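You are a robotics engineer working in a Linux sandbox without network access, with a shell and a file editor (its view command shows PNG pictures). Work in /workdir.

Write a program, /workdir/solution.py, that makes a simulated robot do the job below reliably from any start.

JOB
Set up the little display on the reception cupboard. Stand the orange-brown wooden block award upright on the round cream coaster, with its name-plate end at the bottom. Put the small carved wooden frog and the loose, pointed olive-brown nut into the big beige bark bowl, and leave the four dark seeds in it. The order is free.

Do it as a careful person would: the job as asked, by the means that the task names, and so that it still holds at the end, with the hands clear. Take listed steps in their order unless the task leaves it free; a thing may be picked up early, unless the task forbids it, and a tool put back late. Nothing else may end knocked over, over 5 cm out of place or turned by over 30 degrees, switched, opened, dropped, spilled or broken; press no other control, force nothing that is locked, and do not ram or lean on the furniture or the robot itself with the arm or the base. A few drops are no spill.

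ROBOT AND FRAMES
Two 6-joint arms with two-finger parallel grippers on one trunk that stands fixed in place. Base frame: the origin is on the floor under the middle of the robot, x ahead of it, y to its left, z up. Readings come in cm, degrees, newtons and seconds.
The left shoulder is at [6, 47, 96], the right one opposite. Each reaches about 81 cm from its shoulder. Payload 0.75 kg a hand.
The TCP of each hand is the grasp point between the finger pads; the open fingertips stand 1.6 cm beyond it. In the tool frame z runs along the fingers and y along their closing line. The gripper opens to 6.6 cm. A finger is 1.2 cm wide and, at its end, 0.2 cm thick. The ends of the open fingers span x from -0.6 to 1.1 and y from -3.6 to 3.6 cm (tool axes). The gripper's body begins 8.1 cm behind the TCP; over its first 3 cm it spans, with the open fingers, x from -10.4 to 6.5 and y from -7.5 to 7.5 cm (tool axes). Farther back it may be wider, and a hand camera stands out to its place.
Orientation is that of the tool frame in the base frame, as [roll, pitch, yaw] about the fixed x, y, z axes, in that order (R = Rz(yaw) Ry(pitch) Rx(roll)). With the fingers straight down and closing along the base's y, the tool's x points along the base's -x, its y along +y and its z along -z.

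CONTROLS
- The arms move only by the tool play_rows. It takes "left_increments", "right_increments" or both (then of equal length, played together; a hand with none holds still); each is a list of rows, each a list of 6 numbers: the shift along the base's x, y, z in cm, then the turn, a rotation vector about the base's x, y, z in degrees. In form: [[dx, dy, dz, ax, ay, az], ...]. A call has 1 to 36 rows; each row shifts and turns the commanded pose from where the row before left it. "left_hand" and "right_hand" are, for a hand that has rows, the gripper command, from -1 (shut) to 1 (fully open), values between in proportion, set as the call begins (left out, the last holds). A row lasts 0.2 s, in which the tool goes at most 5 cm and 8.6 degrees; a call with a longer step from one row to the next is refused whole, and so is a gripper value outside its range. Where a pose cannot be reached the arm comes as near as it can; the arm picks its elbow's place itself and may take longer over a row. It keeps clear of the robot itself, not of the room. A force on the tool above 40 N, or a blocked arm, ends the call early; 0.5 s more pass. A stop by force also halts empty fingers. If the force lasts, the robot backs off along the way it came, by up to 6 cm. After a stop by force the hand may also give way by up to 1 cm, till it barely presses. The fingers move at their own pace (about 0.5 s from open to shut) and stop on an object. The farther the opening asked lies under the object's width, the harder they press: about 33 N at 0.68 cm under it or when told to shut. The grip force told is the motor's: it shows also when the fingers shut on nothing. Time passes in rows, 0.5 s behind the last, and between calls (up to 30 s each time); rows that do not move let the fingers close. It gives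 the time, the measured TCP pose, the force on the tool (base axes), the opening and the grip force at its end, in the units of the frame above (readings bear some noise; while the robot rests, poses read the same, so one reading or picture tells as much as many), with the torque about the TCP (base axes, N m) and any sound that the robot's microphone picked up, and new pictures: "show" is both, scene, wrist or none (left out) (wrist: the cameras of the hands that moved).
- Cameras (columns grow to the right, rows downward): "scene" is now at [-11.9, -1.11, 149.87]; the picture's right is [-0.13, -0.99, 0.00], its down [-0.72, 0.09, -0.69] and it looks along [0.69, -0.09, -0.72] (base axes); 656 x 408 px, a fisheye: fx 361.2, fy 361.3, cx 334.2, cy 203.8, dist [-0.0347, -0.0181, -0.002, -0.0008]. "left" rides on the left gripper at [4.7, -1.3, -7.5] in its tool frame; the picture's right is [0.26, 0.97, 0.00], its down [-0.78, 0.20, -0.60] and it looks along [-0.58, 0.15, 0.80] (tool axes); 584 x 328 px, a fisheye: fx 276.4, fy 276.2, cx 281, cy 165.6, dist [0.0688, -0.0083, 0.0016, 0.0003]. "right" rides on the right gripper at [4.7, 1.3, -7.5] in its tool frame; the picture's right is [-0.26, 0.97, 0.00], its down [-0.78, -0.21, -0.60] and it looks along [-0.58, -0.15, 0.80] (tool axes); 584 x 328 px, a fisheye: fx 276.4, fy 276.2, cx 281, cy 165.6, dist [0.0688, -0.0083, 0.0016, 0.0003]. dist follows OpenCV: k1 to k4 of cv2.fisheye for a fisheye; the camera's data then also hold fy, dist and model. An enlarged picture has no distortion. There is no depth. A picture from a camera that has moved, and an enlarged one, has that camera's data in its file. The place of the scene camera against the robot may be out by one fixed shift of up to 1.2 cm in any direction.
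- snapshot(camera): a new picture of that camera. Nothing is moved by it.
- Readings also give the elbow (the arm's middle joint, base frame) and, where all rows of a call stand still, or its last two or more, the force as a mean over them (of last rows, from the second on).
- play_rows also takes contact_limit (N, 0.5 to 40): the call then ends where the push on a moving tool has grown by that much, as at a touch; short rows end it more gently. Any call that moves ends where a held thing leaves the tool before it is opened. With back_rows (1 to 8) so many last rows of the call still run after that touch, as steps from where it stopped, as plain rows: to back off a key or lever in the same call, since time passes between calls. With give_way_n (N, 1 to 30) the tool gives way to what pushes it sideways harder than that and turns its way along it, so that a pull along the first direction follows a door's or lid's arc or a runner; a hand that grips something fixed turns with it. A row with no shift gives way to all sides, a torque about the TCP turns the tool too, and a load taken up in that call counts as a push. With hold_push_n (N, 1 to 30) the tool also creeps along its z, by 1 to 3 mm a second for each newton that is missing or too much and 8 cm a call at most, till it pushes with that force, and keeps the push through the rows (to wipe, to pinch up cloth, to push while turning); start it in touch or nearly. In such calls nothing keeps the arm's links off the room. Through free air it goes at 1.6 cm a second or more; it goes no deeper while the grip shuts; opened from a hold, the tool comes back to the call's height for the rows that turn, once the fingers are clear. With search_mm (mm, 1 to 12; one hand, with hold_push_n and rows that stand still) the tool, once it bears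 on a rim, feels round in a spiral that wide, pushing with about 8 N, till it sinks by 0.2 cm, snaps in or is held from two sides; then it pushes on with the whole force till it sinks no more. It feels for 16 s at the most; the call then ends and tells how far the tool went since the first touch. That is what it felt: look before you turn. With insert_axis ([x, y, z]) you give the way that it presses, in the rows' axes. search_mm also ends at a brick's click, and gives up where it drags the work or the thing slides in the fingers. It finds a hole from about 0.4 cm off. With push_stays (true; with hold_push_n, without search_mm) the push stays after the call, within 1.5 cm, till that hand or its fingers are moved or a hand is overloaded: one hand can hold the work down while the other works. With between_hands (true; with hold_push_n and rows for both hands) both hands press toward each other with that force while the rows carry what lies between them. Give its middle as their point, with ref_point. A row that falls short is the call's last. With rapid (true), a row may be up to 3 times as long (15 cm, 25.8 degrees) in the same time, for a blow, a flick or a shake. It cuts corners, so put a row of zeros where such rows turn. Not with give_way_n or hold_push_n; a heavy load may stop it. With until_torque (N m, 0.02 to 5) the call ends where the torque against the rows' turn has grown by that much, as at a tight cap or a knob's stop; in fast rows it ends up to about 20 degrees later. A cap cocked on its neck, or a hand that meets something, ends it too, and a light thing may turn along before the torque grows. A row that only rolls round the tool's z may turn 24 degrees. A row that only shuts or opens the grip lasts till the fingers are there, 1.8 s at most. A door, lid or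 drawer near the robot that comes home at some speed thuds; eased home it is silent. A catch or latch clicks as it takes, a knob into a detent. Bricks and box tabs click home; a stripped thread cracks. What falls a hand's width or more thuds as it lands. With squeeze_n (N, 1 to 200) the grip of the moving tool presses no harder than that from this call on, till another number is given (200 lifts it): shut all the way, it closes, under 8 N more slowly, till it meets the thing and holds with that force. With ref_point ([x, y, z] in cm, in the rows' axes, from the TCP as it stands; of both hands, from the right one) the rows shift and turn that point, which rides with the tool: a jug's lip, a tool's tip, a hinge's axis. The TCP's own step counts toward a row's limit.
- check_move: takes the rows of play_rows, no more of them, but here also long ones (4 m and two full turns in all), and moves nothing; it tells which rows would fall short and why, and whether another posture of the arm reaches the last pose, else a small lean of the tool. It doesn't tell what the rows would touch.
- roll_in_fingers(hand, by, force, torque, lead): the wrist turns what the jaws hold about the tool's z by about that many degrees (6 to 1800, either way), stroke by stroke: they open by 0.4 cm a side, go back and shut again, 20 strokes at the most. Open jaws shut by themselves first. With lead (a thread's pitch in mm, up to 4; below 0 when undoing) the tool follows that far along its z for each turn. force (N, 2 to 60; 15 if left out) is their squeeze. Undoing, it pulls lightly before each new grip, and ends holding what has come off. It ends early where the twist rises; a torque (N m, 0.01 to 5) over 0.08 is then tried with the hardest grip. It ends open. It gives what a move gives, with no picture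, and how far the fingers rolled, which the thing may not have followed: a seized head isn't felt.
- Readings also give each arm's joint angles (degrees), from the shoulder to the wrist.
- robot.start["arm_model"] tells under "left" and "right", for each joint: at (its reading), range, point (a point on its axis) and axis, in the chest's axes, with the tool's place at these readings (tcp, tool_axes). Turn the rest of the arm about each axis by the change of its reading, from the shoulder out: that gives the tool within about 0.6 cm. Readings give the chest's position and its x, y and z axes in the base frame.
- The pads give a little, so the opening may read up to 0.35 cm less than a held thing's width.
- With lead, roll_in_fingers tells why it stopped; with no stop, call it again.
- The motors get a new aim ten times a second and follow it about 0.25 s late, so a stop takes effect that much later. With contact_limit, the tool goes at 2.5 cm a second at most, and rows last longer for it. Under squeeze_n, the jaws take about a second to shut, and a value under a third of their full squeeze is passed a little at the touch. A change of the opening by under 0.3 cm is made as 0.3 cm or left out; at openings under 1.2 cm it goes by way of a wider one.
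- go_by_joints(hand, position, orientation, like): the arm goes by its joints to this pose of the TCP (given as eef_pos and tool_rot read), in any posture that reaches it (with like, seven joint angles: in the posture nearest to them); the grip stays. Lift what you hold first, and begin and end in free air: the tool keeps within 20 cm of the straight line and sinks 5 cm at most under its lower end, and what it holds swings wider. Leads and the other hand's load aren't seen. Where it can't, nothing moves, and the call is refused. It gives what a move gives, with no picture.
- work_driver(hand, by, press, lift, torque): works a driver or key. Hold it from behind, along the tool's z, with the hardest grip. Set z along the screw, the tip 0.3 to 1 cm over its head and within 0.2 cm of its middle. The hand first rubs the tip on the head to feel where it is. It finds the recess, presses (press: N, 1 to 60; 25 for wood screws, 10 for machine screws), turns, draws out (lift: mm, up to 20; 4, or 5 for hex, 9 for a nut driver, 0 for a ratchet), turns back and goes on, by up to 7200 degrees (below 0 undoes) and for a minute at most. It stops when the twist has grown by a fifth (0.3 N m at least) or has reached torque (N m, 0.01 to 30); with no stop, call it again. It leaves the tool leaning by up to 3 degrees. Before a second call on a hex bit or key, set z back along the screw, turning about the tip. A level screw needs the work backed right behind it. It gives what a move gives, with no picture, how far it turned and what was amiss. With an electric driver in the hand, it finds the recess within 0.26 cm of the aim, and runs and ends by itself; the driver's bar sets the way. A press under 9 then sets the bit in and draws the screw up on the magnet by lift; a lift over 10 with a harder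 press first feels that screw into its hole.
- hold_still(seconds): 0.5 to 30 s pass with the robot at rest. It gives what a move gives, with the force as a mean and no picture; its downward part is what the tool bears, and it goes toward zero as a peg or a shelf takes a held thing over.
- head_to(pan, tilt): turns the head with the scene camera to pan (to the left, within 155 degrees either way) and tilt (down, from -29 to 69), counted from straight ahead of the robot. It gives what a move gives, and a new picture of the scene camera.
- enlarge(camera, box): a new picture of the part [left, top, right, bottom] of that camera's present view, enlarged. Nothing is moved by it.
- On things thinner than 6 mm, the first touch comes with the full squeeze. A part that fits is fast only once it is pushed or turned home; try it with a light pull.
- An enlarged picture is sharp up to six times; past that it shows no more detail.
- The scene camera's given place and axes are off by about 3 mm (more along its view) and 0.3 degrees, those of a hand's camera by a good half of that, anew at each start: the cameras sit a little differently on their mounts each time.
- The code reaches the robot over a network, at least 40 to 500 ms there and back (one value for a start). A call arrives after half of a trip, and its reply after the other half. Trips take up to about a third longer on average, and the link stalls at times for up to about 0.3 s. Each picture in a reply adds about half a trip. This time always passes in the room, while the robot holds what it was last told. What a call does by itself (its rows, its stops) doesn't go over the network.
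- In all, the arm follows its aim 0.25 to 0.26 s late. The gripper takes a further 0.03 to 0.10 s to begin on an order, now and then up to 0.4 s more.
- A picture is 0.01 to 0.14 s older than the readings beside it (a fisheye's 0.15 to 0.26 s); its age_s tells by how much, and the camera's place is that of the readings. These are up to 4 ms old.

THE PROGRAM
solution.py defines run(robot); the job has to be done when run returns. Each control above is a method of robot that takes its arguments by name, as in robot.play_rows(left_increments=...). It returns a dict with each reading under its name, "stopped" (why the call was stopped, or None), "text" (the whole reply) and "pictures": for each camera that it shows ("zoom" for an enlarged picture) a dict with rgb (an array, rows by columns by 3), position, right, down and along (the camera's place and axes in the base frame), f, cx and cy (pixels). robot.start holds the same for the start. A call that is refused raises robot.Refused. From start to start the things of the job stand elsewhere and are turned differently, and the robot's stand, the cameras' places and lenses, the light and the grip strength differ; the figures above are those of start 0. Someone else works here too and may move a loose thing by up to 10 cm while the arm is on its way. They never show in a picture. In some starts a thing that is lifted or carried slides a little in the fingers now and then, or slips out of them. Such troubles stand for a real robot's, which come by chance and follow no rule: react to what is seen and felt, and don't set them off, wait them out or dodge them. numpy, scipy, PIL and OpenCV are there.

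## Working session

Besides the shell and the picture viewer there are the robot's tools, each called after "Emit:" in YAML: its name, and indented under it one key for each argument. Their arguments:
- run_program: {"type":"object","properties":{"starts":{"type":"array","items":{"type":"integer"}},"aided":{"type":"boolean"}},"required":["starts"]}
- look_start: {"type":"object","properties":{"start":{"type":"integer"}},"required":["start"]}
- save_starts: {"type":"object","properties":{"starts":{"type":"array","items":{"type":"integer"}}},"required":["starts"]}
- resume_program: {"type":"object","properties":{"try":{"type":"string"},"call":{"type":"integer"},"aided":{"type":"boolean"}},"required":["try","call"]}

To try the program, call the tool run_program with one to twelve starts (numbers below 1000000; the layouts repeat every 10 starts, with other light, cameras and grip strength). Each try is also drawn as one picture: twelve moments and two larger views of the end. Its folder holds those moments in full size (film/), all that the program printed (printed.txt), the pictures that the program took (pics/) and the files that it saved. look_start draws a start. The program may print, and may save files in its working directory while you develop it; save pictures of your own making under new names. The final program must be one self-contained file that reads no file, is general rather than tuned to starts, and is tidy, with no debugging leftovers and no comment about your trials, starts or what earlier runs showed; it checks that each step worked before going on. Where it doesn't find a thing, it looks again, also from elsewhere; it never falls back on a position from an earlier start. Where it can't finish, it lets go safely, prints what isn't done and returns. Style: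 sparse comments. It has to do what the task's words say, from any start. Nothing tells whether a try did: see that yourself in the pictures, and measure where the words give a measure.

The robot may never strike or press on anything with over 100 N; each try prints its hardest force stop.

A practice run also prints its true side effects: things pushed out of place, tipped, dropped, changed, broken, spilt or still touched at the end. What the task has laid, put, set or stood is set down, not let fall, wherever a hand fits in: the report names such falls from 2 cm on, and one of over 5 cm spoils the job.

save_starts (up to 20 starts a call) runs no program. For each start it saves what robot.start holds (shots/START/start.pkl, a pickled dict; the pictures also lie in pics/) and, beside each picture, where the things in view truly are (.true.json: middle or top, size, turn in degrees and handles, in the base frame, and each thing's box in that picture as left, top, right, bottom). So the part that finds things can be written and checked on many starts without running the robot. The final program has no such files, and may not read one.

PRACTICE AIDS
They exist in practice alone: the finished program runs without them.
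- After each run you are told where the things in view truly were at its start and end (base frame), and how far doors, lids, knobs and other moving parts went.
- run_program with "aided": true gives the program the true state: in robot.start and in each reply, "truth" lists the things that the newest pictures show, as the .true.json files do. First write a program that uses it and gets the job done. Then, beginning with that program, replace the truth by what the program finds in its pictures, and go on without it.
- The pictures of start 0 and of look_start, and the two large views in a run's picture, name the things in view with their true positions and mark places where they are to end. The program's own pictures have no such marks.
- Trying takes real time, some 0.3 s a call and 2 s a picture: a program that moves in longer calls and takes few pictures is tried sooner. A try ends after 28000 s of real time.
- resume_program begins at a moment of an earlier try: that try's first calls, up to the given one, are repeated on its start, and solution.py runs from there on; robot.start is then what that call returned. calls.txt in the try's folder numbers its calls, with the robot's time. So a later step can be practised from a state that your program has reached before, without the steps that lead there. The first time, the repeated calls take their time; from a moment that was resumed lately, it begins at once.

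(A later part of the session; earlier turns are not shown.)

```bash
cd /workdir && cat src/20_vision.py src/30_find.py
```

```text
# ---------------------------------------------------------------- pictures

class View:
    """One picture with its camera; `blind` marks the pixels that the robot itself covers."""
    BINS = 12

    def __init__(self, picture):
        self.pos = np.array(picture['position'], float)
        axes = np.stack([picture[k] for k in ('right', 'down', 'along')], 1)
        self.rot = Rotation.from_matrix(axes).as_matrix()
        self.focal = np.array([picture['f'], picture.get('fy', picture['f'])])
        self.centre = np.array([picture['cx'], picture['cy']])
        self.dist = picture.get('dist')
        self.rgb = picture['rgb']
        self.size = np.array(self.rgb.shape[1::-1])
        self.blind = np.zeros(self.rgb.shape[:2], bool)
        self.log = np.log(cv2.GaussianBlur(self.rgb.astype(np.float32), (0, 0), 1.0) + 12)
        self.responses = {}

    def project(self, points):
        c = (points - self.pos) @ self.rot
        if self.dist is None:
            return c[..., :2] / np.maximum(c[..., 2:], 1e-3) * self.focal + self.centre
        r = np.hypot(c[..., 0], c[..., 1]) + 1e-9
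        angle = np.minimum(np.arctan2(r, c[..., 2]), 1.6)
        bent = angle * np.polyval([*self.dist[::-1], 1], angle * angle)
        return c[..., :2] * (bent / r)[..., None] * self.focal + self.centre

    def pixels(self, uv):
        """Rows, columns, and whether the picture shows the room there."""
        u, v = np.rint(uv[..., 0]).astype(np.int32), np.rint(uv[..., 1]).astype(np.int32)
        column, row = np.clip(u, 2, self.size[0] - 3), np.clip(v, 2, self.size[1] - 3)
        return row, column, (u == column) & (v == row) & ~self.blind[row, column]

    def normals(self, points, tangents):
        along = unit(self.project(points + 0.05 * tangents) - self.project(points))
        return np.stack([-along[..., 1], along[..., 0]], -1)

    def scale(self, point):
        return self.focal[0] / norm(point - self.pos)

    def response(self, slack):
        """Per edge direction: how much of a sharp edge lies within `slack` pixels, from 0 to 1."""
        slack = int(np.clip(round(slack), 1, 9))
        if 0 not in self.responses:
            sharp = cv2.GaussianBlur(self.log, (0, 0), 0.8) - 0.8 * cv2.GaussianBlur(self.log, (0, 0), 4)
            gx, gy = (cv2.Sobel(sharp, -1, *d, scale=1 / 8) for d in ((1, 0), (0, 1)))
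            xx, yy, xy = (cv2.GaussianBlur(g.sum(2), (0, 0), 1.2) for g in (gx * gx, gy * gy, gx * gy))
            power = np.hypot(xx - yy, 2 * xy)
            level = max(9 * np.median(power), 6e-5)
            strength = np.where(self.blind, 0, power / (power + level)).astype(np.float32)
            doubled = np.arctan2(2 * xy, xx - yy)
            self.responses[0] = [strength * np.maximum(np.cos(doubled - 2 * np.pi * i / self.BINS), 0) ** 3
                                 for i in range(self.BINS)]
        if slack not in self.responses:
            disc = cv2.getStructuringElement(cv2.MORPH_ELLIPSE, (2 * slack + 1,) * 2)
            self.responses[slack] = np.stack([cv2.blur(cv2.dilate(r, disc), (slack | 1,) * 2)
                                              for r in self.responses[0]])
        return self.responses[slack]

    def support(self, points, normals, weights, slack):
        """Mean edge response under each set of points, and the share of them that is in sight."""
        row, column, seen = self.pixels(self.project(points))
        bins = np.rint(np.arctan2(normals[..., 1], normals[..., 0]) / np.pi * self.BINS).astype(int)
        weight = seen * weights
        total = (self.response(slack)[bins % self.BINS, row, column] * weight).sum(-1)
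        return total / (weight.sum(-1) + 1e-6), weight.sum(-1) / (weights.sum() + 1e-6)

    def nearest_edges(self, uv, normals, reach):
        """Offset along each normal to the likeliest edge, and how clear that edge is."""
        steps = np.arange(-reach - 1, reach + 2)
        sideways = np.stack([normals[:, 1], -normals[:, 0]], 1)
        profile = 0
        for shift in (-2, 0, 2):
            at = ((uv + shift * sideways)[:, None] + steps[:, None] * normals[:, None]).astype(np.float32)
            profile = profile + cv2.remap(self.log, at[..., 0], at[..., 1], cv2.INTER_LINEAR,
                                          borderMode=cv2.BORDER_REPLICATE) / 3
        slope = norm(np.gradient(profile, axis=1))
        mid = slope[:, 1:-1]
        clear = mid ** 2 / (mid ** 2 + 0.025 ** 2) * self.pixels(at[:, 1:-1])[2]
        clear *= (mid >= slope[:, :-2]) & (mid >= slope[:, 2:])
        best = np.argmax(clear * np.exp(-(steps[1:-1] / reach) ** 2), 1)
        i = np.arange(len(uv))
        a, b, c = slope[i, best], slope[i, best + 1], slope[i, best + 2]
        return steps[best + 1] + np.clip((a - c) / (2 * (a - 2 * b + c) - 1e-9), -0.5, 0.5), clear[i, best]


def hidden(points, eye, things):
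    """Which points have one of the things between them and the eye."""
    rays = points[:, None] + unit(eye - points)[:, None] * span(0.9, 22, 0.7)[:, None]
    blocked = np.zeros(len(points), bool)
    near = span(0.9, 22, 0.7) < norm(eye - points)[:, None]
    for thing in things:
        blocked |= ((thing.distance(rays) < 0) & near).any(1)
    return blocked


def edges_of(view, things, others=()):
    """The outlines of the things, without what the view cannot show of them."""
    parts = []
    for thing in things:
        points, tangents, weights = thing.outline(view.pos)
        rest = [t for t in (*things, *others) if t is not thing and t.kind not in ('cupboard', 'coaster')]
        keep = ~hidden(points, view.pos, rest)
        parts.append((points[keep], tangents[keep], weights[keep]))
    return joined(parts)


def align(view, things, pivot, spread, reaches, others=(), start=None):
    """Fits one rigid motion of the things about the pivot to the picture's edges.

    `spread` is how far each shift and turn is expected to go; returns the turn and the shift.
    """
    rot, shift = start or (np.eye(3), np.zeros(3))
    prior = 1 / (np.array(spread) + 1e-4) ** 2
    for reach in reaches:
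        moved = [t.moved(rot, shift, pivot) for t in things]
        points, tangents, weights = edges_of(view, moved, others)
        uv = view.project(points)
        seen = view.pixels(uv)[2]
        if seen.sum() < 8:
            break
        points, uv, weights = points[seen], uv[seen], weights[seen]
        normals = view.normals(points, tangents[seen])
        offsets, clear = view.nearest_edges(uv, normals, reach)
        pull = np.stack([((view.project(points + 0.01 * e) - uv) * normals).sum(1) * 100 for e in np.eye(3)], 1)
        jacobian = np.hstack([pull, np.radians(np.cross(points - pivot - shift, pull))])
        state, step = np.r_[shift, rotvec(rot)], np.zeros(6)
        for width in (0.8 * reach, 0.5 * reach, 0.35 * reach):
            w = 0.1 * weights * clear / (1 + ((offsets - jacobian @ step) / max(width, 1)) ** 2) ** 2
            step = np.linalg.solve(jacobian.T @ (w[:, None] * jacobian) + np.diag(prior),
                                   jacobian.T @ (w * offsets) - prior * state)
        rot, shift = turn(step[3:]) @ rot, shift + step[:3]
    return rot, shift


def refined(view, thing, spread, reaches, others=()):
    return thing.moved(*align(view, [thing], thing.pos, spread, reaches, others), thing.pos)


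def backing(view, things, others=(), slack=2):
    points, tangents, weights = edges_of(view, things, others)
    return view.support(points, view.normals(points, tangents), weights, slack)[0]


def register(view, things, pivot, shift_spread, turn_spread, others=()):
    """Searches for the motion that lays the things onto the picture; returns it and its backing."""
    points, tangents, weights = edges_of(view, things, others)
    seen = np.flatnonzero(view.pixels(view.project(points))[2])
    if len(seen) < 15:
        return np.eye(3), np.zeros(3), 0.0
    seen = seen[::1 + len(seen) // 130]
    normals = view.normals(points[seen], tangents[seen])
    turns = grid(*[np.linspace(-2, 2, 9) * turn_spread] * 3)
    turned = (points[seen] - pivot) @ turn(turns).swapaxes(1, 2) + pivot
    guesses = []
    for shift in grid(*[np.linspace(-1.6, 1.6, 5) * shift_spread] * 2, [0]):
        score = view.support(turned + shift, normals, weights[seen], 2 + turn_spread)[0]
        score -= 0.01 * (norm(turns / turn_spread) ** 2 + norm(shift / shift_spread) ** 2)
        guesses.append((score.max(), turn(turns[np.argmax(score)]), shift))
    fits = []
    spread = [shift_spread] * 2 + [0.4] + [turn_spread] * 3
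    for _, *start in sorted(guesses, key=lambda g: -g[0])[:4]:
        rot, shift = align(view, things, pivot, spread, (10, 8, 6, 5, 4, 3, 3), others, start)
        score = backing(view, [t.moved(rot, shift, pivot) for t in things], others)
        fits.append((rot, shift, score - 0.005 * norm(np.r_[shift, rotvec(rot)] / spread) ** 2))
    return max(fits, key=lambda f: f[2])


def finger_points(width):
    """Corners of the two fingers, in the tool frame."""
    section = ((1.6, 0.6, 0, 0.2), (-3.5, 2.1, 0.3, 2.5), (-5.2, 2.9, 0.5, 2.8), (-7.0, 2.2, 0.7, 2.8))
    return np.array([[[(sx * x, side * (width / 2 + y), z) for sx, y in
                       ((-1, inner), (1, inner), (1, outer), (-1, outer))]
                      for z, x, inner, outer in section] for side in (-1, 1)])


def mask_fingers(view, pos, rot, width):
    mask = np.zeros(view.blind.shape, np.uint8)
    for finger in finger_points(width):
        for near, far in zip(finger, finger[1:]):
            for a, b in itertools.pairwise(np.linspace(0, 1, 4)):
                corners = np.vstack([near + (far - near) * a, near + (far - near) * b])
                uv = view.project(corners @ rot.T + pos)
                cv2.fillConvexPoly(mask, cv2.convexHull(uv.astype(np.int32)), 1)
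    view.blind = cv2.dilate(mask, np.ones((15, 15), np.uint8)) > 0


def mask_thing(view, thing):
    hull = cv2.convexHull(view.project(thing.skin).astype(np.int32))
    mask = cv2.fillConvexPoly(np.zeros(view.blind.shape, np.uint8), hull, 1)
    view.blind |= cv2.dilate(mask, np.ones((21, 21), np.uint8)) > 0


# ---------------------------------------------------------------- finding things

# Red over green, green over blue and brightness (logarithms, against the cupboard's top), with spreads.
COLOURS = {
    'award': ((0.0, 0.02, 0.0), (0.14, 0.15, 1.0)),
    'frog': ((0.0, 0.02, 0.0), (0.13, 0.14, 0.8)),
    'nut': ((-0.165, -0.08, -0.25), (0.07, 0.11, 0.4)),
    'seed': ((-0.15, -0.28, -0.75), (0.14, 0.14, 0.45)),
    'coaster': ((-0.28, -0.16, 0.42), (0.09, 0.10, 0.4)),
    'bowl': ((-0.23, -0.16, 0.35), (0.11, 0.13, 0.6)),
}
FALLEN = {
    'award': [turn(90, 0, 0), turn(0, 90, 0)],
    'frog': [turn(90, 0, 0), turn(-90, 0, 0), turn(0, -152.4, 0), turn(0, 100.7, 0)],
    'nut': [turn(180, 0, 0)],
}
YAWS = {'award': span(0, 172, 7.5), 'frog': span(0, 350, 10), 'nut': span(0, 340, 20)}
GOOD = {'award': 0.55, 'frog': 0.52, 'nut': 0.4, 'seed': 0.45, 'coaster': 0.5, 'bowl': 0.4}
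FLAT = (1, 1, 0, 0, 0, 12)


def top_points(cupboard, step, near=1.0, far=36.0):
    """A grid on the cupboard's top, by depth from its front edge."""
    return grid(span(near, far, step), span(-48, 48, step), [0]) @ cupboard.rot.T + cupboard.pos


def take_colours(view, world):
    """Sets the picture's colours against those of the bare top."""
    log = view.log
    colours = np.stack([log[..., 0] - log[..., 1], log[..., 1] - log[..., 2], log.mean(2)], -1)
    points = top_points(world['cupboard'], 1.5, 2, 27)
    points = points[~hidden(points, view.pos, [t for k, t in world.items() if k != 'cupboard'])]
    row, column, seen = view.pixels(view.project(points))
    samples = colours[row, column][seen]
    wood = samples[(samples[:, 0] > 0.28) & (samples[:, 1] > 0.2)]
    if len(wood) < 25:
        wood = colours[(colours[..., 0] > 0.33) & (colours[..., 1] > 0.25)]
    view.colours = colours - (np.median(wood, 0) if len(wood) else [0.41, 0.37, np.median(log)])


def colour_match(view, kind, points):
    row, column, seen = view.pixels(view.project(points))
    mean, spread = COLOURS[kind]
    match = 1 / (1 + (((view.colours[row, column] - mean) / spread) ** 2).sum(-1) ** 3)
    return (match * seen).sum(-1) / (seen.sum(-1) + 1e-6)


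def rate(view, thing, others):
    """How well the picture bears the thing out (0 to 1), and the share of its outline in sight."""
    points, tangents, weights = edges_of(view, [thing], others)
    if len(points) < 4:
        return 0.0, 0.0
    score, share = view.support(points, view.normals(points, tangents), weights,
                                0.15 * view.scale(thing.pos))
    share *= weights.sum() / thing.outline(view.pos)[2].sum()
    core = thing.shape.core @ thing.rot.T + thing.pos
    core = core[~hidden(core, view.pos, [t for t in others if t.kind != 'coaster'])]
    return score * np.sqrt(colour_match(view, thing.kind, core)), share


def reaches_for(view, thing, first=0.6):
    """Search widths in pixels that narrow down from `first` cm."""
    return [max(3, round(first * view.scale(thing.pos) * k)) for k in (1, 0.8, 0.6, 0.45, 0.3, 0.3)]


def rest_height(kind, rot):
    shape = SHAPES[kind]
    if kind == 'frog':
        return shape.bevel - (shape.points @ rot[2]).min()
    return np.abs(rot[2]) @ shape.half


def find(view, kind, places, rots, others, step=0.6):
    """The best fit of a thing resting at one of the places in one of the orientations, or None."""
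    shape = SHAPES[kind]
    lifted = places + UP * shape.half.min()
    keep = view.pixels(view.project(lifted))[2]
    for other in others:
        if other.kind not in ('cupboard', 'coaster') and kind not in ('bowl', 'coaster'):
            keep &= other.distance(lifted) > 0.5 * shape.half[1]
    places = places[keep]
    if kind in ('nut', 'seed'):
        places = places[colour_match(view, kind, (places + UP * 1.5)[:, None]) > 0.3]
    if kind in ('nut', 'seed', 'frog'):
        places = places[~hidden(places + UP * 2, view.pos, [t for t in others if t.kind != 'coaster'])]
    tiles = np.floor(places[:, :2] / min(16, norm(places - view.pos).min(initial=99) / 3)) @ [1000, 1]
    guesses = []
    for tile in np.unique(tiles):
        here = places[tiles == tile]
        middle = here.mean(0)
        slack = 0.7 * step * view.scale(middle)
        for rot in rots:
            thing = Thing(kind, middle + UP * rest_height(kind, rot), rot)
            points, tangents, weights = (a[::1 + (kind in ('award', 'frog'))] for a in thing.outline(view.pos))
            offsets = (here - middle)[:, None]
            score, share = view.support(points + offsets, view.normals(points, tangents), weights, slack)
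            score *= np.minimum(share / 0.7, 1)
            best = np.argsort(-score)[:12]
            score = score[best] * np.sqrt(colour_match(view, kind, shape.core @ rot.T + thing.pos + offsets[best]))
            guesses.append(Thing(kind, thing.pos + offsets[best[np.argmax(score)], 0], rot, score.max()))
    fits = []
    for guess in sorted(guesses, key=lambda t: -t.score)[:8]:
        fit = refined(view, guess, FLAT, reaches_for(view, guess), others)
        score, share = rate(view, fit, others)
        fit.score = score * min(share / 0.6, 1)
        fits.append(fit)
    return max(fits, key=lambda t: t.score, default=None)


def find_cupboard(views):
    poses = grid(span(20, 55, 0.4), span(-24, 24, 0.75))
    guesses = [Thing('cupboard', (x, 0, TOP), turn(0, 0, yaw)) for x, yaw in poses]
    local, tangents, weights = SHAPES['cupboard'].outline(None)
    points = local @ np.array([t.rot.T for t in guesses]) + np.array([t.pos for t in guesses])[:, None]
    score = sum(v.support(points, v.normals(points, np.array([t.rot[:, 1] for t in guesses])[:, None]),
                          weights, 2)[0] for v in views) / len(views)
    best = guesses[np.argmax(score)]
    fits = [refined(v, best, (1, 0, 0, 0, 0, 2), (4, 3, 3)) for v in views]
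    return Thing('cupboard', np.mean([t.pos for t in fits], 0), turn(0, 0, np.mean([t.yaw for t in fits])),
                 score.max())


def rotations(kind, rests):
    return [turn(0, 0, yaw) @ rest for rest in rests for yaw in YAWS.get(kind, [0])]


def bowl_floor(bowl, step):
    offsets = grid(span(-11, 11, step), span(-11, 11, step), [Bowl.floor - Bowl.half[2]])
    return bowl.pos + offsets[norm(offsets[:, :2]) < 10.6]


def best_of(views, kind, places, rots, others, step=0.6):
    fits = [find(v, kind, places, rots, others, step) for v in views]
    return max((t for t in fits if t and t.score > GOOD[kind]), key=lambda t: t.score, default=None)


def find_on_top(views, kind, world):
    others = [t for k, t in world.items() if k != kind]
    places = top_points(world['cupboard'], 0.6)
    if 'bowl' in world and kind != 'bowl':
        places = places[norm((places - world['bowl'].pos)[:, :2]) > 12]
    fit = best_of(views, kind, places, rotations(kind, [np.eye(3)]), others)
    if kind in FALLEN and (fit is None or fit.score < GOOD[kind] + 0.12):
        fallen = best_of(views, kind, places, rotations(kind, FALLEN[kind]), others)
        if fallen and (fit is None or fallen.score > fit.score + 0.03):
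            fit = fallen
    return fit


def find_seeds(views, world):
    seeds = {}
    rest = [t for t in world.values() if t.kind != 'seed']
    while len(seeds) < 4:
        seed = best_of(views, 'seed', bowl_floor(world['bowl'], 0.6), [np.eye(3)], rest + [*seeds.values()])
        if seed is None:
            break
        seeds[f'seed {len(seeds)}'] = seed
    return seeds
```

```bash
cd /workdir && cat src/40_arm.py src/50_plan.py
```

```text
# ---------------------------------------------------------------- arms

class Trouble(Exception):
    """A step did not go as it should."""


UPPER_ARM, FOREARM, HAND, CRANK = 30.594, 30.0, 20.0, np.arctan2(6, 30)
LINK = np.array([[0, 0, -1.0], [0, 1, 0], [1, 0, 0]])
FRICTION = np.array([0.1, 0.7, 0.4, 0, 0.15, 0.1])
OPEN = 6.6
# Longest shift and turn in one row.
FAST, CARRY, SLOW, CREEP = (3.5, 7.0), (1.5, 4.0), (0.9, 3.0), (0.3, 1.5)


def angle_between(a, b):
    return np.degrees(np.arccos(np.clip(((a * b).sum((-2, -1)) - 1) / 2, -1, 1)))


def swing(a, b, shares):
    return turn(shares[:, None] * rotvec(b @ a.T)) @ a


class Arm:
    """Poses are true ones, in the map; `shift` and `twist` lead there from what the motors read."""

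    def __init__(self, robot, side):
        self.robot, self.side = robot, side
        self.sign = 1 if side == 'left' else -1
        self.shoulder = np.array([6.0, 47 * self.sign, 96])
        self.shift, self.twist, self.located = np.zeros(3), np.eye(3), False
        self.lead = np.zeros(6)
        self.load, self.held_width = None, 0.0
        self.read(robot.start)

    def read(self, reply):
        self.read_pos = np.array(reply[self.side + '_eef_pos'], float)
        self.read_rot = Rotation.from_euler('xyz', reply[self.side + '_tool_rot'], degrees=True).as_matrix()
        self.width = reply[self.side + '_gripper_width']

    @property
    def pos(self):
        return self.read_pos + self.shift

    @property
    def rot(self):
        return self.read_rot @ self.twist

    @property
    def held(self):
        return self.load.moved(self.rot, self.pos)

    def wrist(self, pos, rot):
        return pos - self.shift - HAND * rot @ self.twist[2] - self.shoulder

    def joints(self, pos, rot):
        x, y, z = np.moveaxis(self.wrist(pos, rot), -1, 0)
        far = np.minimum(np.sqrt(x * x + y * y + z * z), UPPER_ARM + FOREARM - 0.01)
        pan = np.arctan2(y, x)
        lift = (np.arctan2(np.hypot(x, y), z) - CRANK
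                - np.arccos((UPPER_ARM ** 2 + far ** 2 - FOREARM ** 2) / (2 * UPPER_ARM * far)))
        elbow = CRANK + np.arccos((far ** 2 - UPPER_ARM ** 2 - FOREARM ** 2) / (2 * UPPER_ARM * FOREARM))
        forearm = Rotation.from_euler('ZY', np.stack([pan, lift + elbow - np.pi / 2], -1)).as_matrix()
        m = forearm.swapaxes(-1, -2) @ rot @ (self.twist.T @ LINK)
        return np.degrees(np.stack([pan, lift, elbow, np.arctan2(m[..., 1, 0], -m[..., 2, 0]),
                                    np.arccos(np.clip(m[..., 0, 0], -1, 1)),
                                    np.arctan2(m[..., 0, 1], m[..., 0, 2])], -1))

    def poses(self, joints):
        pan, lift, elbow = np.radians(joints[:, :3]).T
        upper = Rotation.from_euler('ZY', np.stack([pan, lift + CRANK], 1))
        forearm = Rotation.from_euler('ZY', np.stack([pan, lift + elbow - np.pi / 2], 1))
        rot = (forearm * Rotation.from_euler('XYX', joints[:, 3:], degrees=True)).as_matrix() @ LINK.T
        wrist = self.shoulder + upper.apply([0, 0, UPPER_ARM]) + forearm.apply([FOREARM, 0, 0])
        return wrist + HAND * rot[..., 2] + self.shift, rot @ self.twist

    def play(self, rows, **options):
        reply = self.robot.play_rows(**{self.side + '_increments': np.round(rows, 4).tolist()}, **options)
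        self.read(reply)
        if self.load and self.width < 0.55 * self.held_width:
            kind, self.load = self.load.kind, None
            raise Trouble(f'the {kind} slipped out of the fingers')
        if reply['stopped']:
            raise Trouble(f'the {self.side} arm was stopped: {reply["stopped"]}')

    def follow(self, pos, rot, pace):
        """Goes along the poses, leading each joint by as much as its friction holds it back."""
        pos, rot = np.vstack([self.pos, pos]), np.concatenate([[self.rot], rot])
        path = np.unwrap(self.joints(pos, rot), period=360, axis=0)
        steps = np.max([norm(np.diff(pos, axis=0)) / pace[0], angle_between(rot[1:], rot[:-1]) / pace[1],
                        np.abs(np.diff(path, axis=0)).max(1) / pace[1]], 0)
        clock = np.r_[0, np.cumsum(steps + 1e-6)]
        count = int(clock[-1] + min(clock[-1], 2)) + 1
        speeds = np.minimum(np.minimum(np.arange(1, count + 1) / 2, np.arange(count, 0, -1) / 4), 1)
        ticks = np.r_[0, np.cumsum(speeds), speeds.sum()] * clock[-1] / speeds.sum()
        path = np.stack([np.interp(ticks, clock, joint) for joint in path.T], 1)
        aims, lead = [path[0] + self.lead], self.lead
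        for before, here in itertools.pairwise(path):
            lead = np.clip(lead + 15 * (here - before), -FRICTION, FRICTION)
            aims.append(here + lead)
        pos, rot = self.poses(np.array(aims))
        rows = np.hstack([np.diff(pos, axis=0), rotvec(rot[1:] @ rot[:-1].swapaxes(1, 2))])
        parts = np.ceil(np.maximum(norm(rows[:, :3]) / 4.8, norm(rows[:, 3:]) / 8.4) + 1e-6).astype(int)
        rows = np.repeat(rows / parts[:, None], parts, axis=0)
        for chunk in np.array_split(rows, 1 + (len(rows) - 1) // 36):
            self.play(chunk)
        self.lead = np.clip(aims[-1] - self.joints(self.pos, self.rot), -FRICTION, FRICTION)

    def line(self, pos, rot, pace):
        shares = np.linspace(0, 1, 13)[1:]
        self.follow(self.pos + shares[:, None] * (pos - self.pos), swing(self.rot, rot, shares), pace)

    def rise(self, by):
        """Goes up, but along the finger pads."""
        self.line(self.pos + by * unit(UP - self.rot[:, 1] * self.rot[2, 1]), self.rot, SLOW)

    def settle(self, pos, rot, within=0.2):
        for _ in range(4):
            miss = norm(pos - self.pos)
            if miss > 2.5:
                raise Trouble(f'the {self.side} hand ended {miss:.1f} cm off its aim')
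            if miss < within and angle_between(rot, self.rot) < 1.5:
                break
            self.line(pos, rot, CREEP)

    def grip(self, width):
        self.play(np.zeros((2, 6)), **{self.side + '_hand': float(np.clip(2 * width / OPEN - 1, -1, 1))})

    def picture(self):
        """The hand camera's view, placed by the hand's true pose, with the fingers masked."""
        view = View(self.robot.snapshot(camera=self.side)['pictures'][self.side])
        correction = self.rot @ self.read_rot.T
        view.pos, view.rot = self.pos + correction @ (view.pos - self.read_pos), correction @ view.rot
        mask_fingers(view, self.pos, self.rot, self.width)
        return view

    def locate(self, view, things):
        """Corrects the hand's pose, and the view's, by the map's things; tells whether they fit."""
        spreads = (0.5, 1.5) if self.located else (1.2, 3.0)
        rot, shift, score = register(view, things, self.pos, *spreads)
        if score < 0.35:
            return False
        view.pos, view.rot = self.pos - shift + rot.T @ (view.pos - self.pos), rot.T @ view.rot
        self.shift, self.twist = self.shift - shift, self.read_rot.T @ rot.T @ self.rot
        self.located = True
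        return True


# ---------------------------------------------------------------- planning
# A cost of 0 is easy; from LIMIT on, a pose is not taken.

LIMIT = 12.0
# The room wanted around each kind of thing, and the least that will do.
ROOM = {'cupboard': (2.8, 1.2), 'award': (2.0, 0.8), 'bowl': (1.0, 0.1), 'seed': (0.7, 0.0),
        'frog': (1.2, 0.3), 'nut': (1.2, 0.3), 'coaster': (0.0, -0.6)}
# Rail, the two cameras and the wrist, in the left tool's frame.
BODY = np.vstack([grid([-1.9, 1.9], span(-7.5, 7.5, 2.5), [-8.1, -10.6]), grid([-3.3, 3.3], [-3, 0, 3], [-8.1]),
                  *[grid([x], [-2.3, 0, 2.3], [z]) for x, z in
                    ((-10.5, -10.3), (-11.5, -12.5), (-7.3, -14.4), (-8, -11), (-5.5, -11))],
                  np.vstack([1.4 * np.eye(3), -1.4 * np.eye(3)]) + [5.3, -1.5, -8.7],
                  *[ring(3.4, z, 8)[0] for z in (-14, -18, -22)]])
TIPS = 24
Grasp = collections.namedtuple('Grasp', 'cost pos rot opening')


def excess(value, easy, limit):
    """0 up to `easy`, 1 at `limit`, steep beyond."""
    t = np.maximum((value - easy) / (limit - easy), 0)
    return t * t + 25 * np.maximum(t - 1, 0)


def placed(points, pos, rot):
    return points @ rot.swapaxes(-1, -2) + pos[..., None, :]


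def hand_points(arm, width):
    sections = finger_points(width).swapaxes(0, 1)
    tips = [sections[0] + share * (sections[1] - sections[0]) for share in (0, 0.25, 0.5, 0.75)]
    return np.vstack([np.reshape([*tips, *sections[1:]], (-1, 3)), BODY * [1, arm.sign, 1]])


def crowding(points, things, pad=0.0):
    return sum(excess(t.distance(points).min(-1) - pad * (t.kind != 'coaster'), *ROOM[t.kind]) for t in things)


def strain(arm, pos, rot):
    q = arm.joints(pos, rot).T
    return (excess(norm(arm.wrist(pos, rot)), 56, 59.3) + excess(q[1], 60, 67) + excess(np.abs(q[3]), 120, 160)
            + excess(q[4], 110, 120) + excess(q[4], 28, 14) + excess(np.abs(q[5]), 140, 165))


def pose_cost(arm, pos, rot, width, things, pad=0.0):
    points = placed(hand_points(arm, width), pos, rot)
    deck = box_distance(points - [0, 0, 89], np.array([18, 70, 3])).min(-1)
    return (strain(arm, pos, rot) + crowding(points, things, pad) + excess(deck, 3, 1)
            + excess(points[..., TIPS:, 2].min(-1) - TOP, 1.8, 0.8))


def cheapest(rough, exact, count):
    """Index and cost of the best candidate; `exact` adds to `rough`, and is worked out only where it matters."""
    order = np.argsort(rough)
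    order = order[rough[order] < LIMIT]
    best = (None, LIMIT)
    for start in range(0, len(order), count):
        batch = order[start:start + count]
        if rough[batch[0]] >= best[1]:
            break
        total = rough[batch] + exact(batch)
        if total.min() < best[1]:
            best = (batch[np.argmin(total)], total.min())
    return best


def grip_line(thing):
    """Where the thing is taken: the point, the axis that the fingers close along, and its width there."""
    if thing.kind == 'award':
        return thing.pos + UP * (rest_height('award', thing.rot) - 2.7), thing.rot[:, 1], 4.0
    if thing.kind == 'nut':
        return thing.pos + UP * 0.1, thing.rot[:, 1], 2.8
    if abs(thing.rot[2, 1]) > 0.7:
        return thing.pos + thing.rot @ [0.2, 0, -0.55], thing.rot[:, 2], 4.0
    return thing.pos + thing.rot @ [0.2, 0, 0] + UP * 0.8, thing.rot[:, 1], 2.45


def grasps(arm, thing, things):
    """The best grasp for each way round and each lean of the hand, cheapest first."""
    point, across, width = grip_line(thing)
    if abs(across[2]) > 0.5:
        return []
    heading = np.degrees(np.arctan2(-across[0], across[1]))
    skews = span(-24, 24, 12) if thing.kind == 'nut' else [0]
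    alongs = [0, -1.7, 1.7] if thing.kind == 'frog' else [0]
    flip, lean, tilt, skew, along, spare = grid([0, 180], span(-40, 40, 8), span(-18, 18, 6), skews, alongs,
                                                [2.6, 1.5]).T
    rot = Rotation.from_euler('ZYX', np.stack([heading + flip + skew, lean, tilt], 1), degrees=True).as_matrix() @ DOWN
    opening = np.minimum(width + spare + np.abs(skew) / 40, OPEN)
    lowest = point[2] + 1.6 * rot[:, 2, 2] - 0.6 * np.abs(rot[:, 2, 0]) - (opening / 2 + 0.2) * np.abs(rot[:, 2, 1])
    back = np.maximum(thing.pos[2] - rest_height(thing.kind, thing.rot) + 0.3 - lowest, 0) / -rot[:, 2, 2]
    pos = point - back[:, None] * rot[:, :, 2] + along[:, None] * np.cross(across, UP)
    rough = (strain(arm, pos, rot) + 0.6 * (lean / 30) ** 2 + (tilt / 10) ** 2 + (skew / 20) ** 2
             + 0.5 * np.abs(along) + 0.6 * (spare < 2) + excess(back, 0.7, 1.25))

    def exact(batch):
        cost = np.zeros(len(batch))
        for wide in np.unique(opening[batch]):
            same = opening[batch] == wide
            p, r = pos[batch[same]], rot[batch[same]]
            cost[same] = np.max([pose_cost(arm, p - way * r[:, :, 2], r, wide, things) for way in (0, 2, 5)], 0)
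        return cost - strain(arm, pos[batch], rot[batch])

    found = []
    for group in np.unique(flip + lean):
        i, cost = cheapest(np.where(flip + lean == group, rough, LIMIT), exact, 24)
        if i is not None:
            found.append(Grasp(cost, pos[i], rot[i], opening[i]))
    return sorted(found, key=lambda g: g.cost)


def fetch_cost(arm, spots, things):
    """Roughly what it costs the arm to take the thing up again from each of the spots."""
    point, across, width = grip_line(spots.at(0))
    point = spots.pos + spots.rot @ spots.at(0).local(point) + UP * 0.6
    across = spots.rot @ (across @ spots.rot[0])
    free = np.flatnonzero(spots.cost < LIMIT)
    best = np.full(len(point), 2 * LIMIT)
    for flip, lean in grid([0, 180], span(-30, 30, 15)):
        heading = np.degrees(np.arctan2(-across[:, 0], across[:, 1])) + flip
        rot = turn(heading[:, None] * UP) @ turn(0, lean, 0) @ DOWN
        batch = free[strain(arm, point[free], rot[free]) < best[free]] if len(free) else free
        if len(batch):
            cost = pose_cost(arm, point[batch], rot[batch], min(width + 2.6, OPEN), things, 0.5)
            best[batch] = np.minimum(best[batch], cost + 0.6 * (lean / 30) ** 2)
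    return best


def gripped(thing, pos, rot):
    """The thing in the tool's frame, as the closing fingers will centre and square it."""
    point, across, _ = grip_line(thing)
    point, across = (point - pos) @ rot, across @ rot
    square = np.degrees(np.cross(across, [0, np.sign(across[1]), 0]))
    if thing.kind == 'nut':
        square = rot[2] * (square @ rot[2])
    return thing.seen_from(pos, rot).moved(turn(square), [0, -point[1], 0], point)


class Spots:
    """Poses in which a thing may be set down, with what each costs and how high it has to come in."""

    def __init__(self, thing, places, step, things, rise):
        rest = level(thing)
        index, yaw = grid(np.arange(len(places)), np.arange(0, 360, step)).T
        self.thing, self.rise, self.place = thing, rise, index.astype(int)
        self.pos = places[self.place] + UP * rest_height(thing.kind, rest)
        self.rot = turn(yaw[:, None] * UP) @ rest
        self.cost = crowding(placed(thing.shape.skin[::2], self.pos, self.rot), things)

    def at(self, i):
        return self.thing.at(self.pos[i], self.rot[i])


def level(thing):
    """The resting orientation that is nearest to the thing's own."""
    rest = max([np.eye(3), *FALLEN[thing.kind], turn(0, -90, 0), turn(-90, 0, 0)][:5],
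               key=lambda r: r[2] @ thing.rot[2])
    return turn(np.degrees(np.cross(thing.rot @ rest[2], UP))) @ thing.rot


def setting(arm, load, rot, spots, things):
    """The best of the spots for a load that is now held with the tool at `rot`: its index and cost."""
    rots = spots.rot @ load.rot.T
    pos = spots.pos - rots @ load.pos
    width = grip_line(spots.at(0))[2] + 1.0
    roll = np.abs(arm.joints(pos, rots)[:, 5] - arm.joints(pos.mean(0), rot)[5])
    rough = spots.cost + strain(arm, pos, rots) + 0.3 * (angle_between(rots, rot) / 90) ** 2 + excess(roll, 150, 175)

    def exact(batch):
        p, r = pos[batch], rots[batch]
        rises = span(0, spots.rise + 1, 2)
        return np.max([pose_cost(arm, p + UP * z, r, width, things) for z in rises], 0) - strain(arm, p, r)

    return cheapest(rough, exact, 150)


def vantage(arm, point, distance, rot, things):
    """A pose near `rot` from which the hand camera sees the point, that far ahead of the fingers."""
    tilt_x, tilt_y, yaw = grid(span(-30, 30, 10), span(-30, 30, 10), [0, 20, -20, 45, -45, 90, -90, 135, -135, 180]).T
    rots = turn(np.stack([tilt_x, tilt_y, 0 * yaw], 1)) @ turn(yaw[:, None] * UP) @ rot
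    pos = point + rots @ [1.5, 0, -distance]
    rough = strain(arm, pos, rots) + (np.hypot(tilt_x, tilt_y) / 25) ** 2 + np.abs(yaw) / 60

    def exact(batch):
        p, r = pos[batch], rots[batch]
        sight = point + np.linspace(0.1, 1, 14)[:, None] * (p + r @ [4.7, 0, -7.5] - point)[:, None]
        blocked = sum(t.distance(sight).min(-1) < 0.7 for t in things if t.distance(point) > 0.7)
        return pose_cost(arm, p, r, OPEN, things, 1.0 if arm.located else 2.0) - strain(arm, p, r) + 5 * blocked

    i, _ = cheapest(rough, exact, 60)
    if i is None:
        raise Trouble(f'the {arm.side} hand finds no place to look from')
    return pos[i], rots[i]


def route(arm, pos, rot, things):
    """Poses along a clear way from where the hand is; a load is kept low and over the top."""
    shares = np.linspace(0, 1, 33)
    start, end = arm.joints(arm.pos, arm.rot), arm.joints(pos, rot)
    rots = swing(arm.rot, rot, shares) if arm.load else arm.poses(start + shares[:, None] * (end - start))[1]
    cupboard = next(t for t in things if t.kind == 'cupboard')
    ways = []
    for detour in grid([0, -4, -9, -15, 4], [0, -5, 5, -10, 10], [0, 3, 7, 13]):
        for legs in ((0, 1), (0.33, 0.67), (0, 0.5), (0.5, 1))[:4 if detour.any() else 1]:
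            corners = np.vstack([arm.pos, arm.pos + np.outer(legs, pos - arm.pos) + detour, pos])
            along = np.r_[0, np.cumsum(norm(np.diff(corners, axis=0)) + 1e-6)]
            ways.append((np.stack([np.interp(shares * along[-1], along, c) for c in corners.T], 1), along[-1]))
    paths, lengths = map(np.array, zip(*ways))
    rough = 0.04 * (lengths - lengths[0]) + (0.3 * (paths - paths[0])[..., 2].mean(1) if arm.load else 0)

    def exact(batch):
        path = paths[batch[0]]
        pad = 0.3 * np.minimum(np.minimum(shares, 1 - shares) * lengths[batch[0]], 4 if arm.load else 7)
        cost = pose_cost(arm, path, rots, arm.width, things, pad)
        if arm.load:
            cost += crowding(placed(arm.load.skin, path, rots), things, pad)
            cost += excess(cupboard.local(path + rots @ arm.load.pos)[:, 0], 4, 1)
        jump = np.abs(np.diff(arm.joints(path, rots), axis=0)).max()
        allowed = np.maximum(cost[0] * np.minimum(2 - 4 * shares, 1), cost[-1] * np.minimum(4 * shares - 2, 1))
        return np.array([(cost - np.maximum(allowed, 0)).max() + LIMIT * (jump > 60)])

    i, _ = cheapest(rough, exact, 1)
    if i is None:
        raise Trouble(f'the {arm.side} hand finds no clear way')
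    return paths[i][1:], rots[1:]
```

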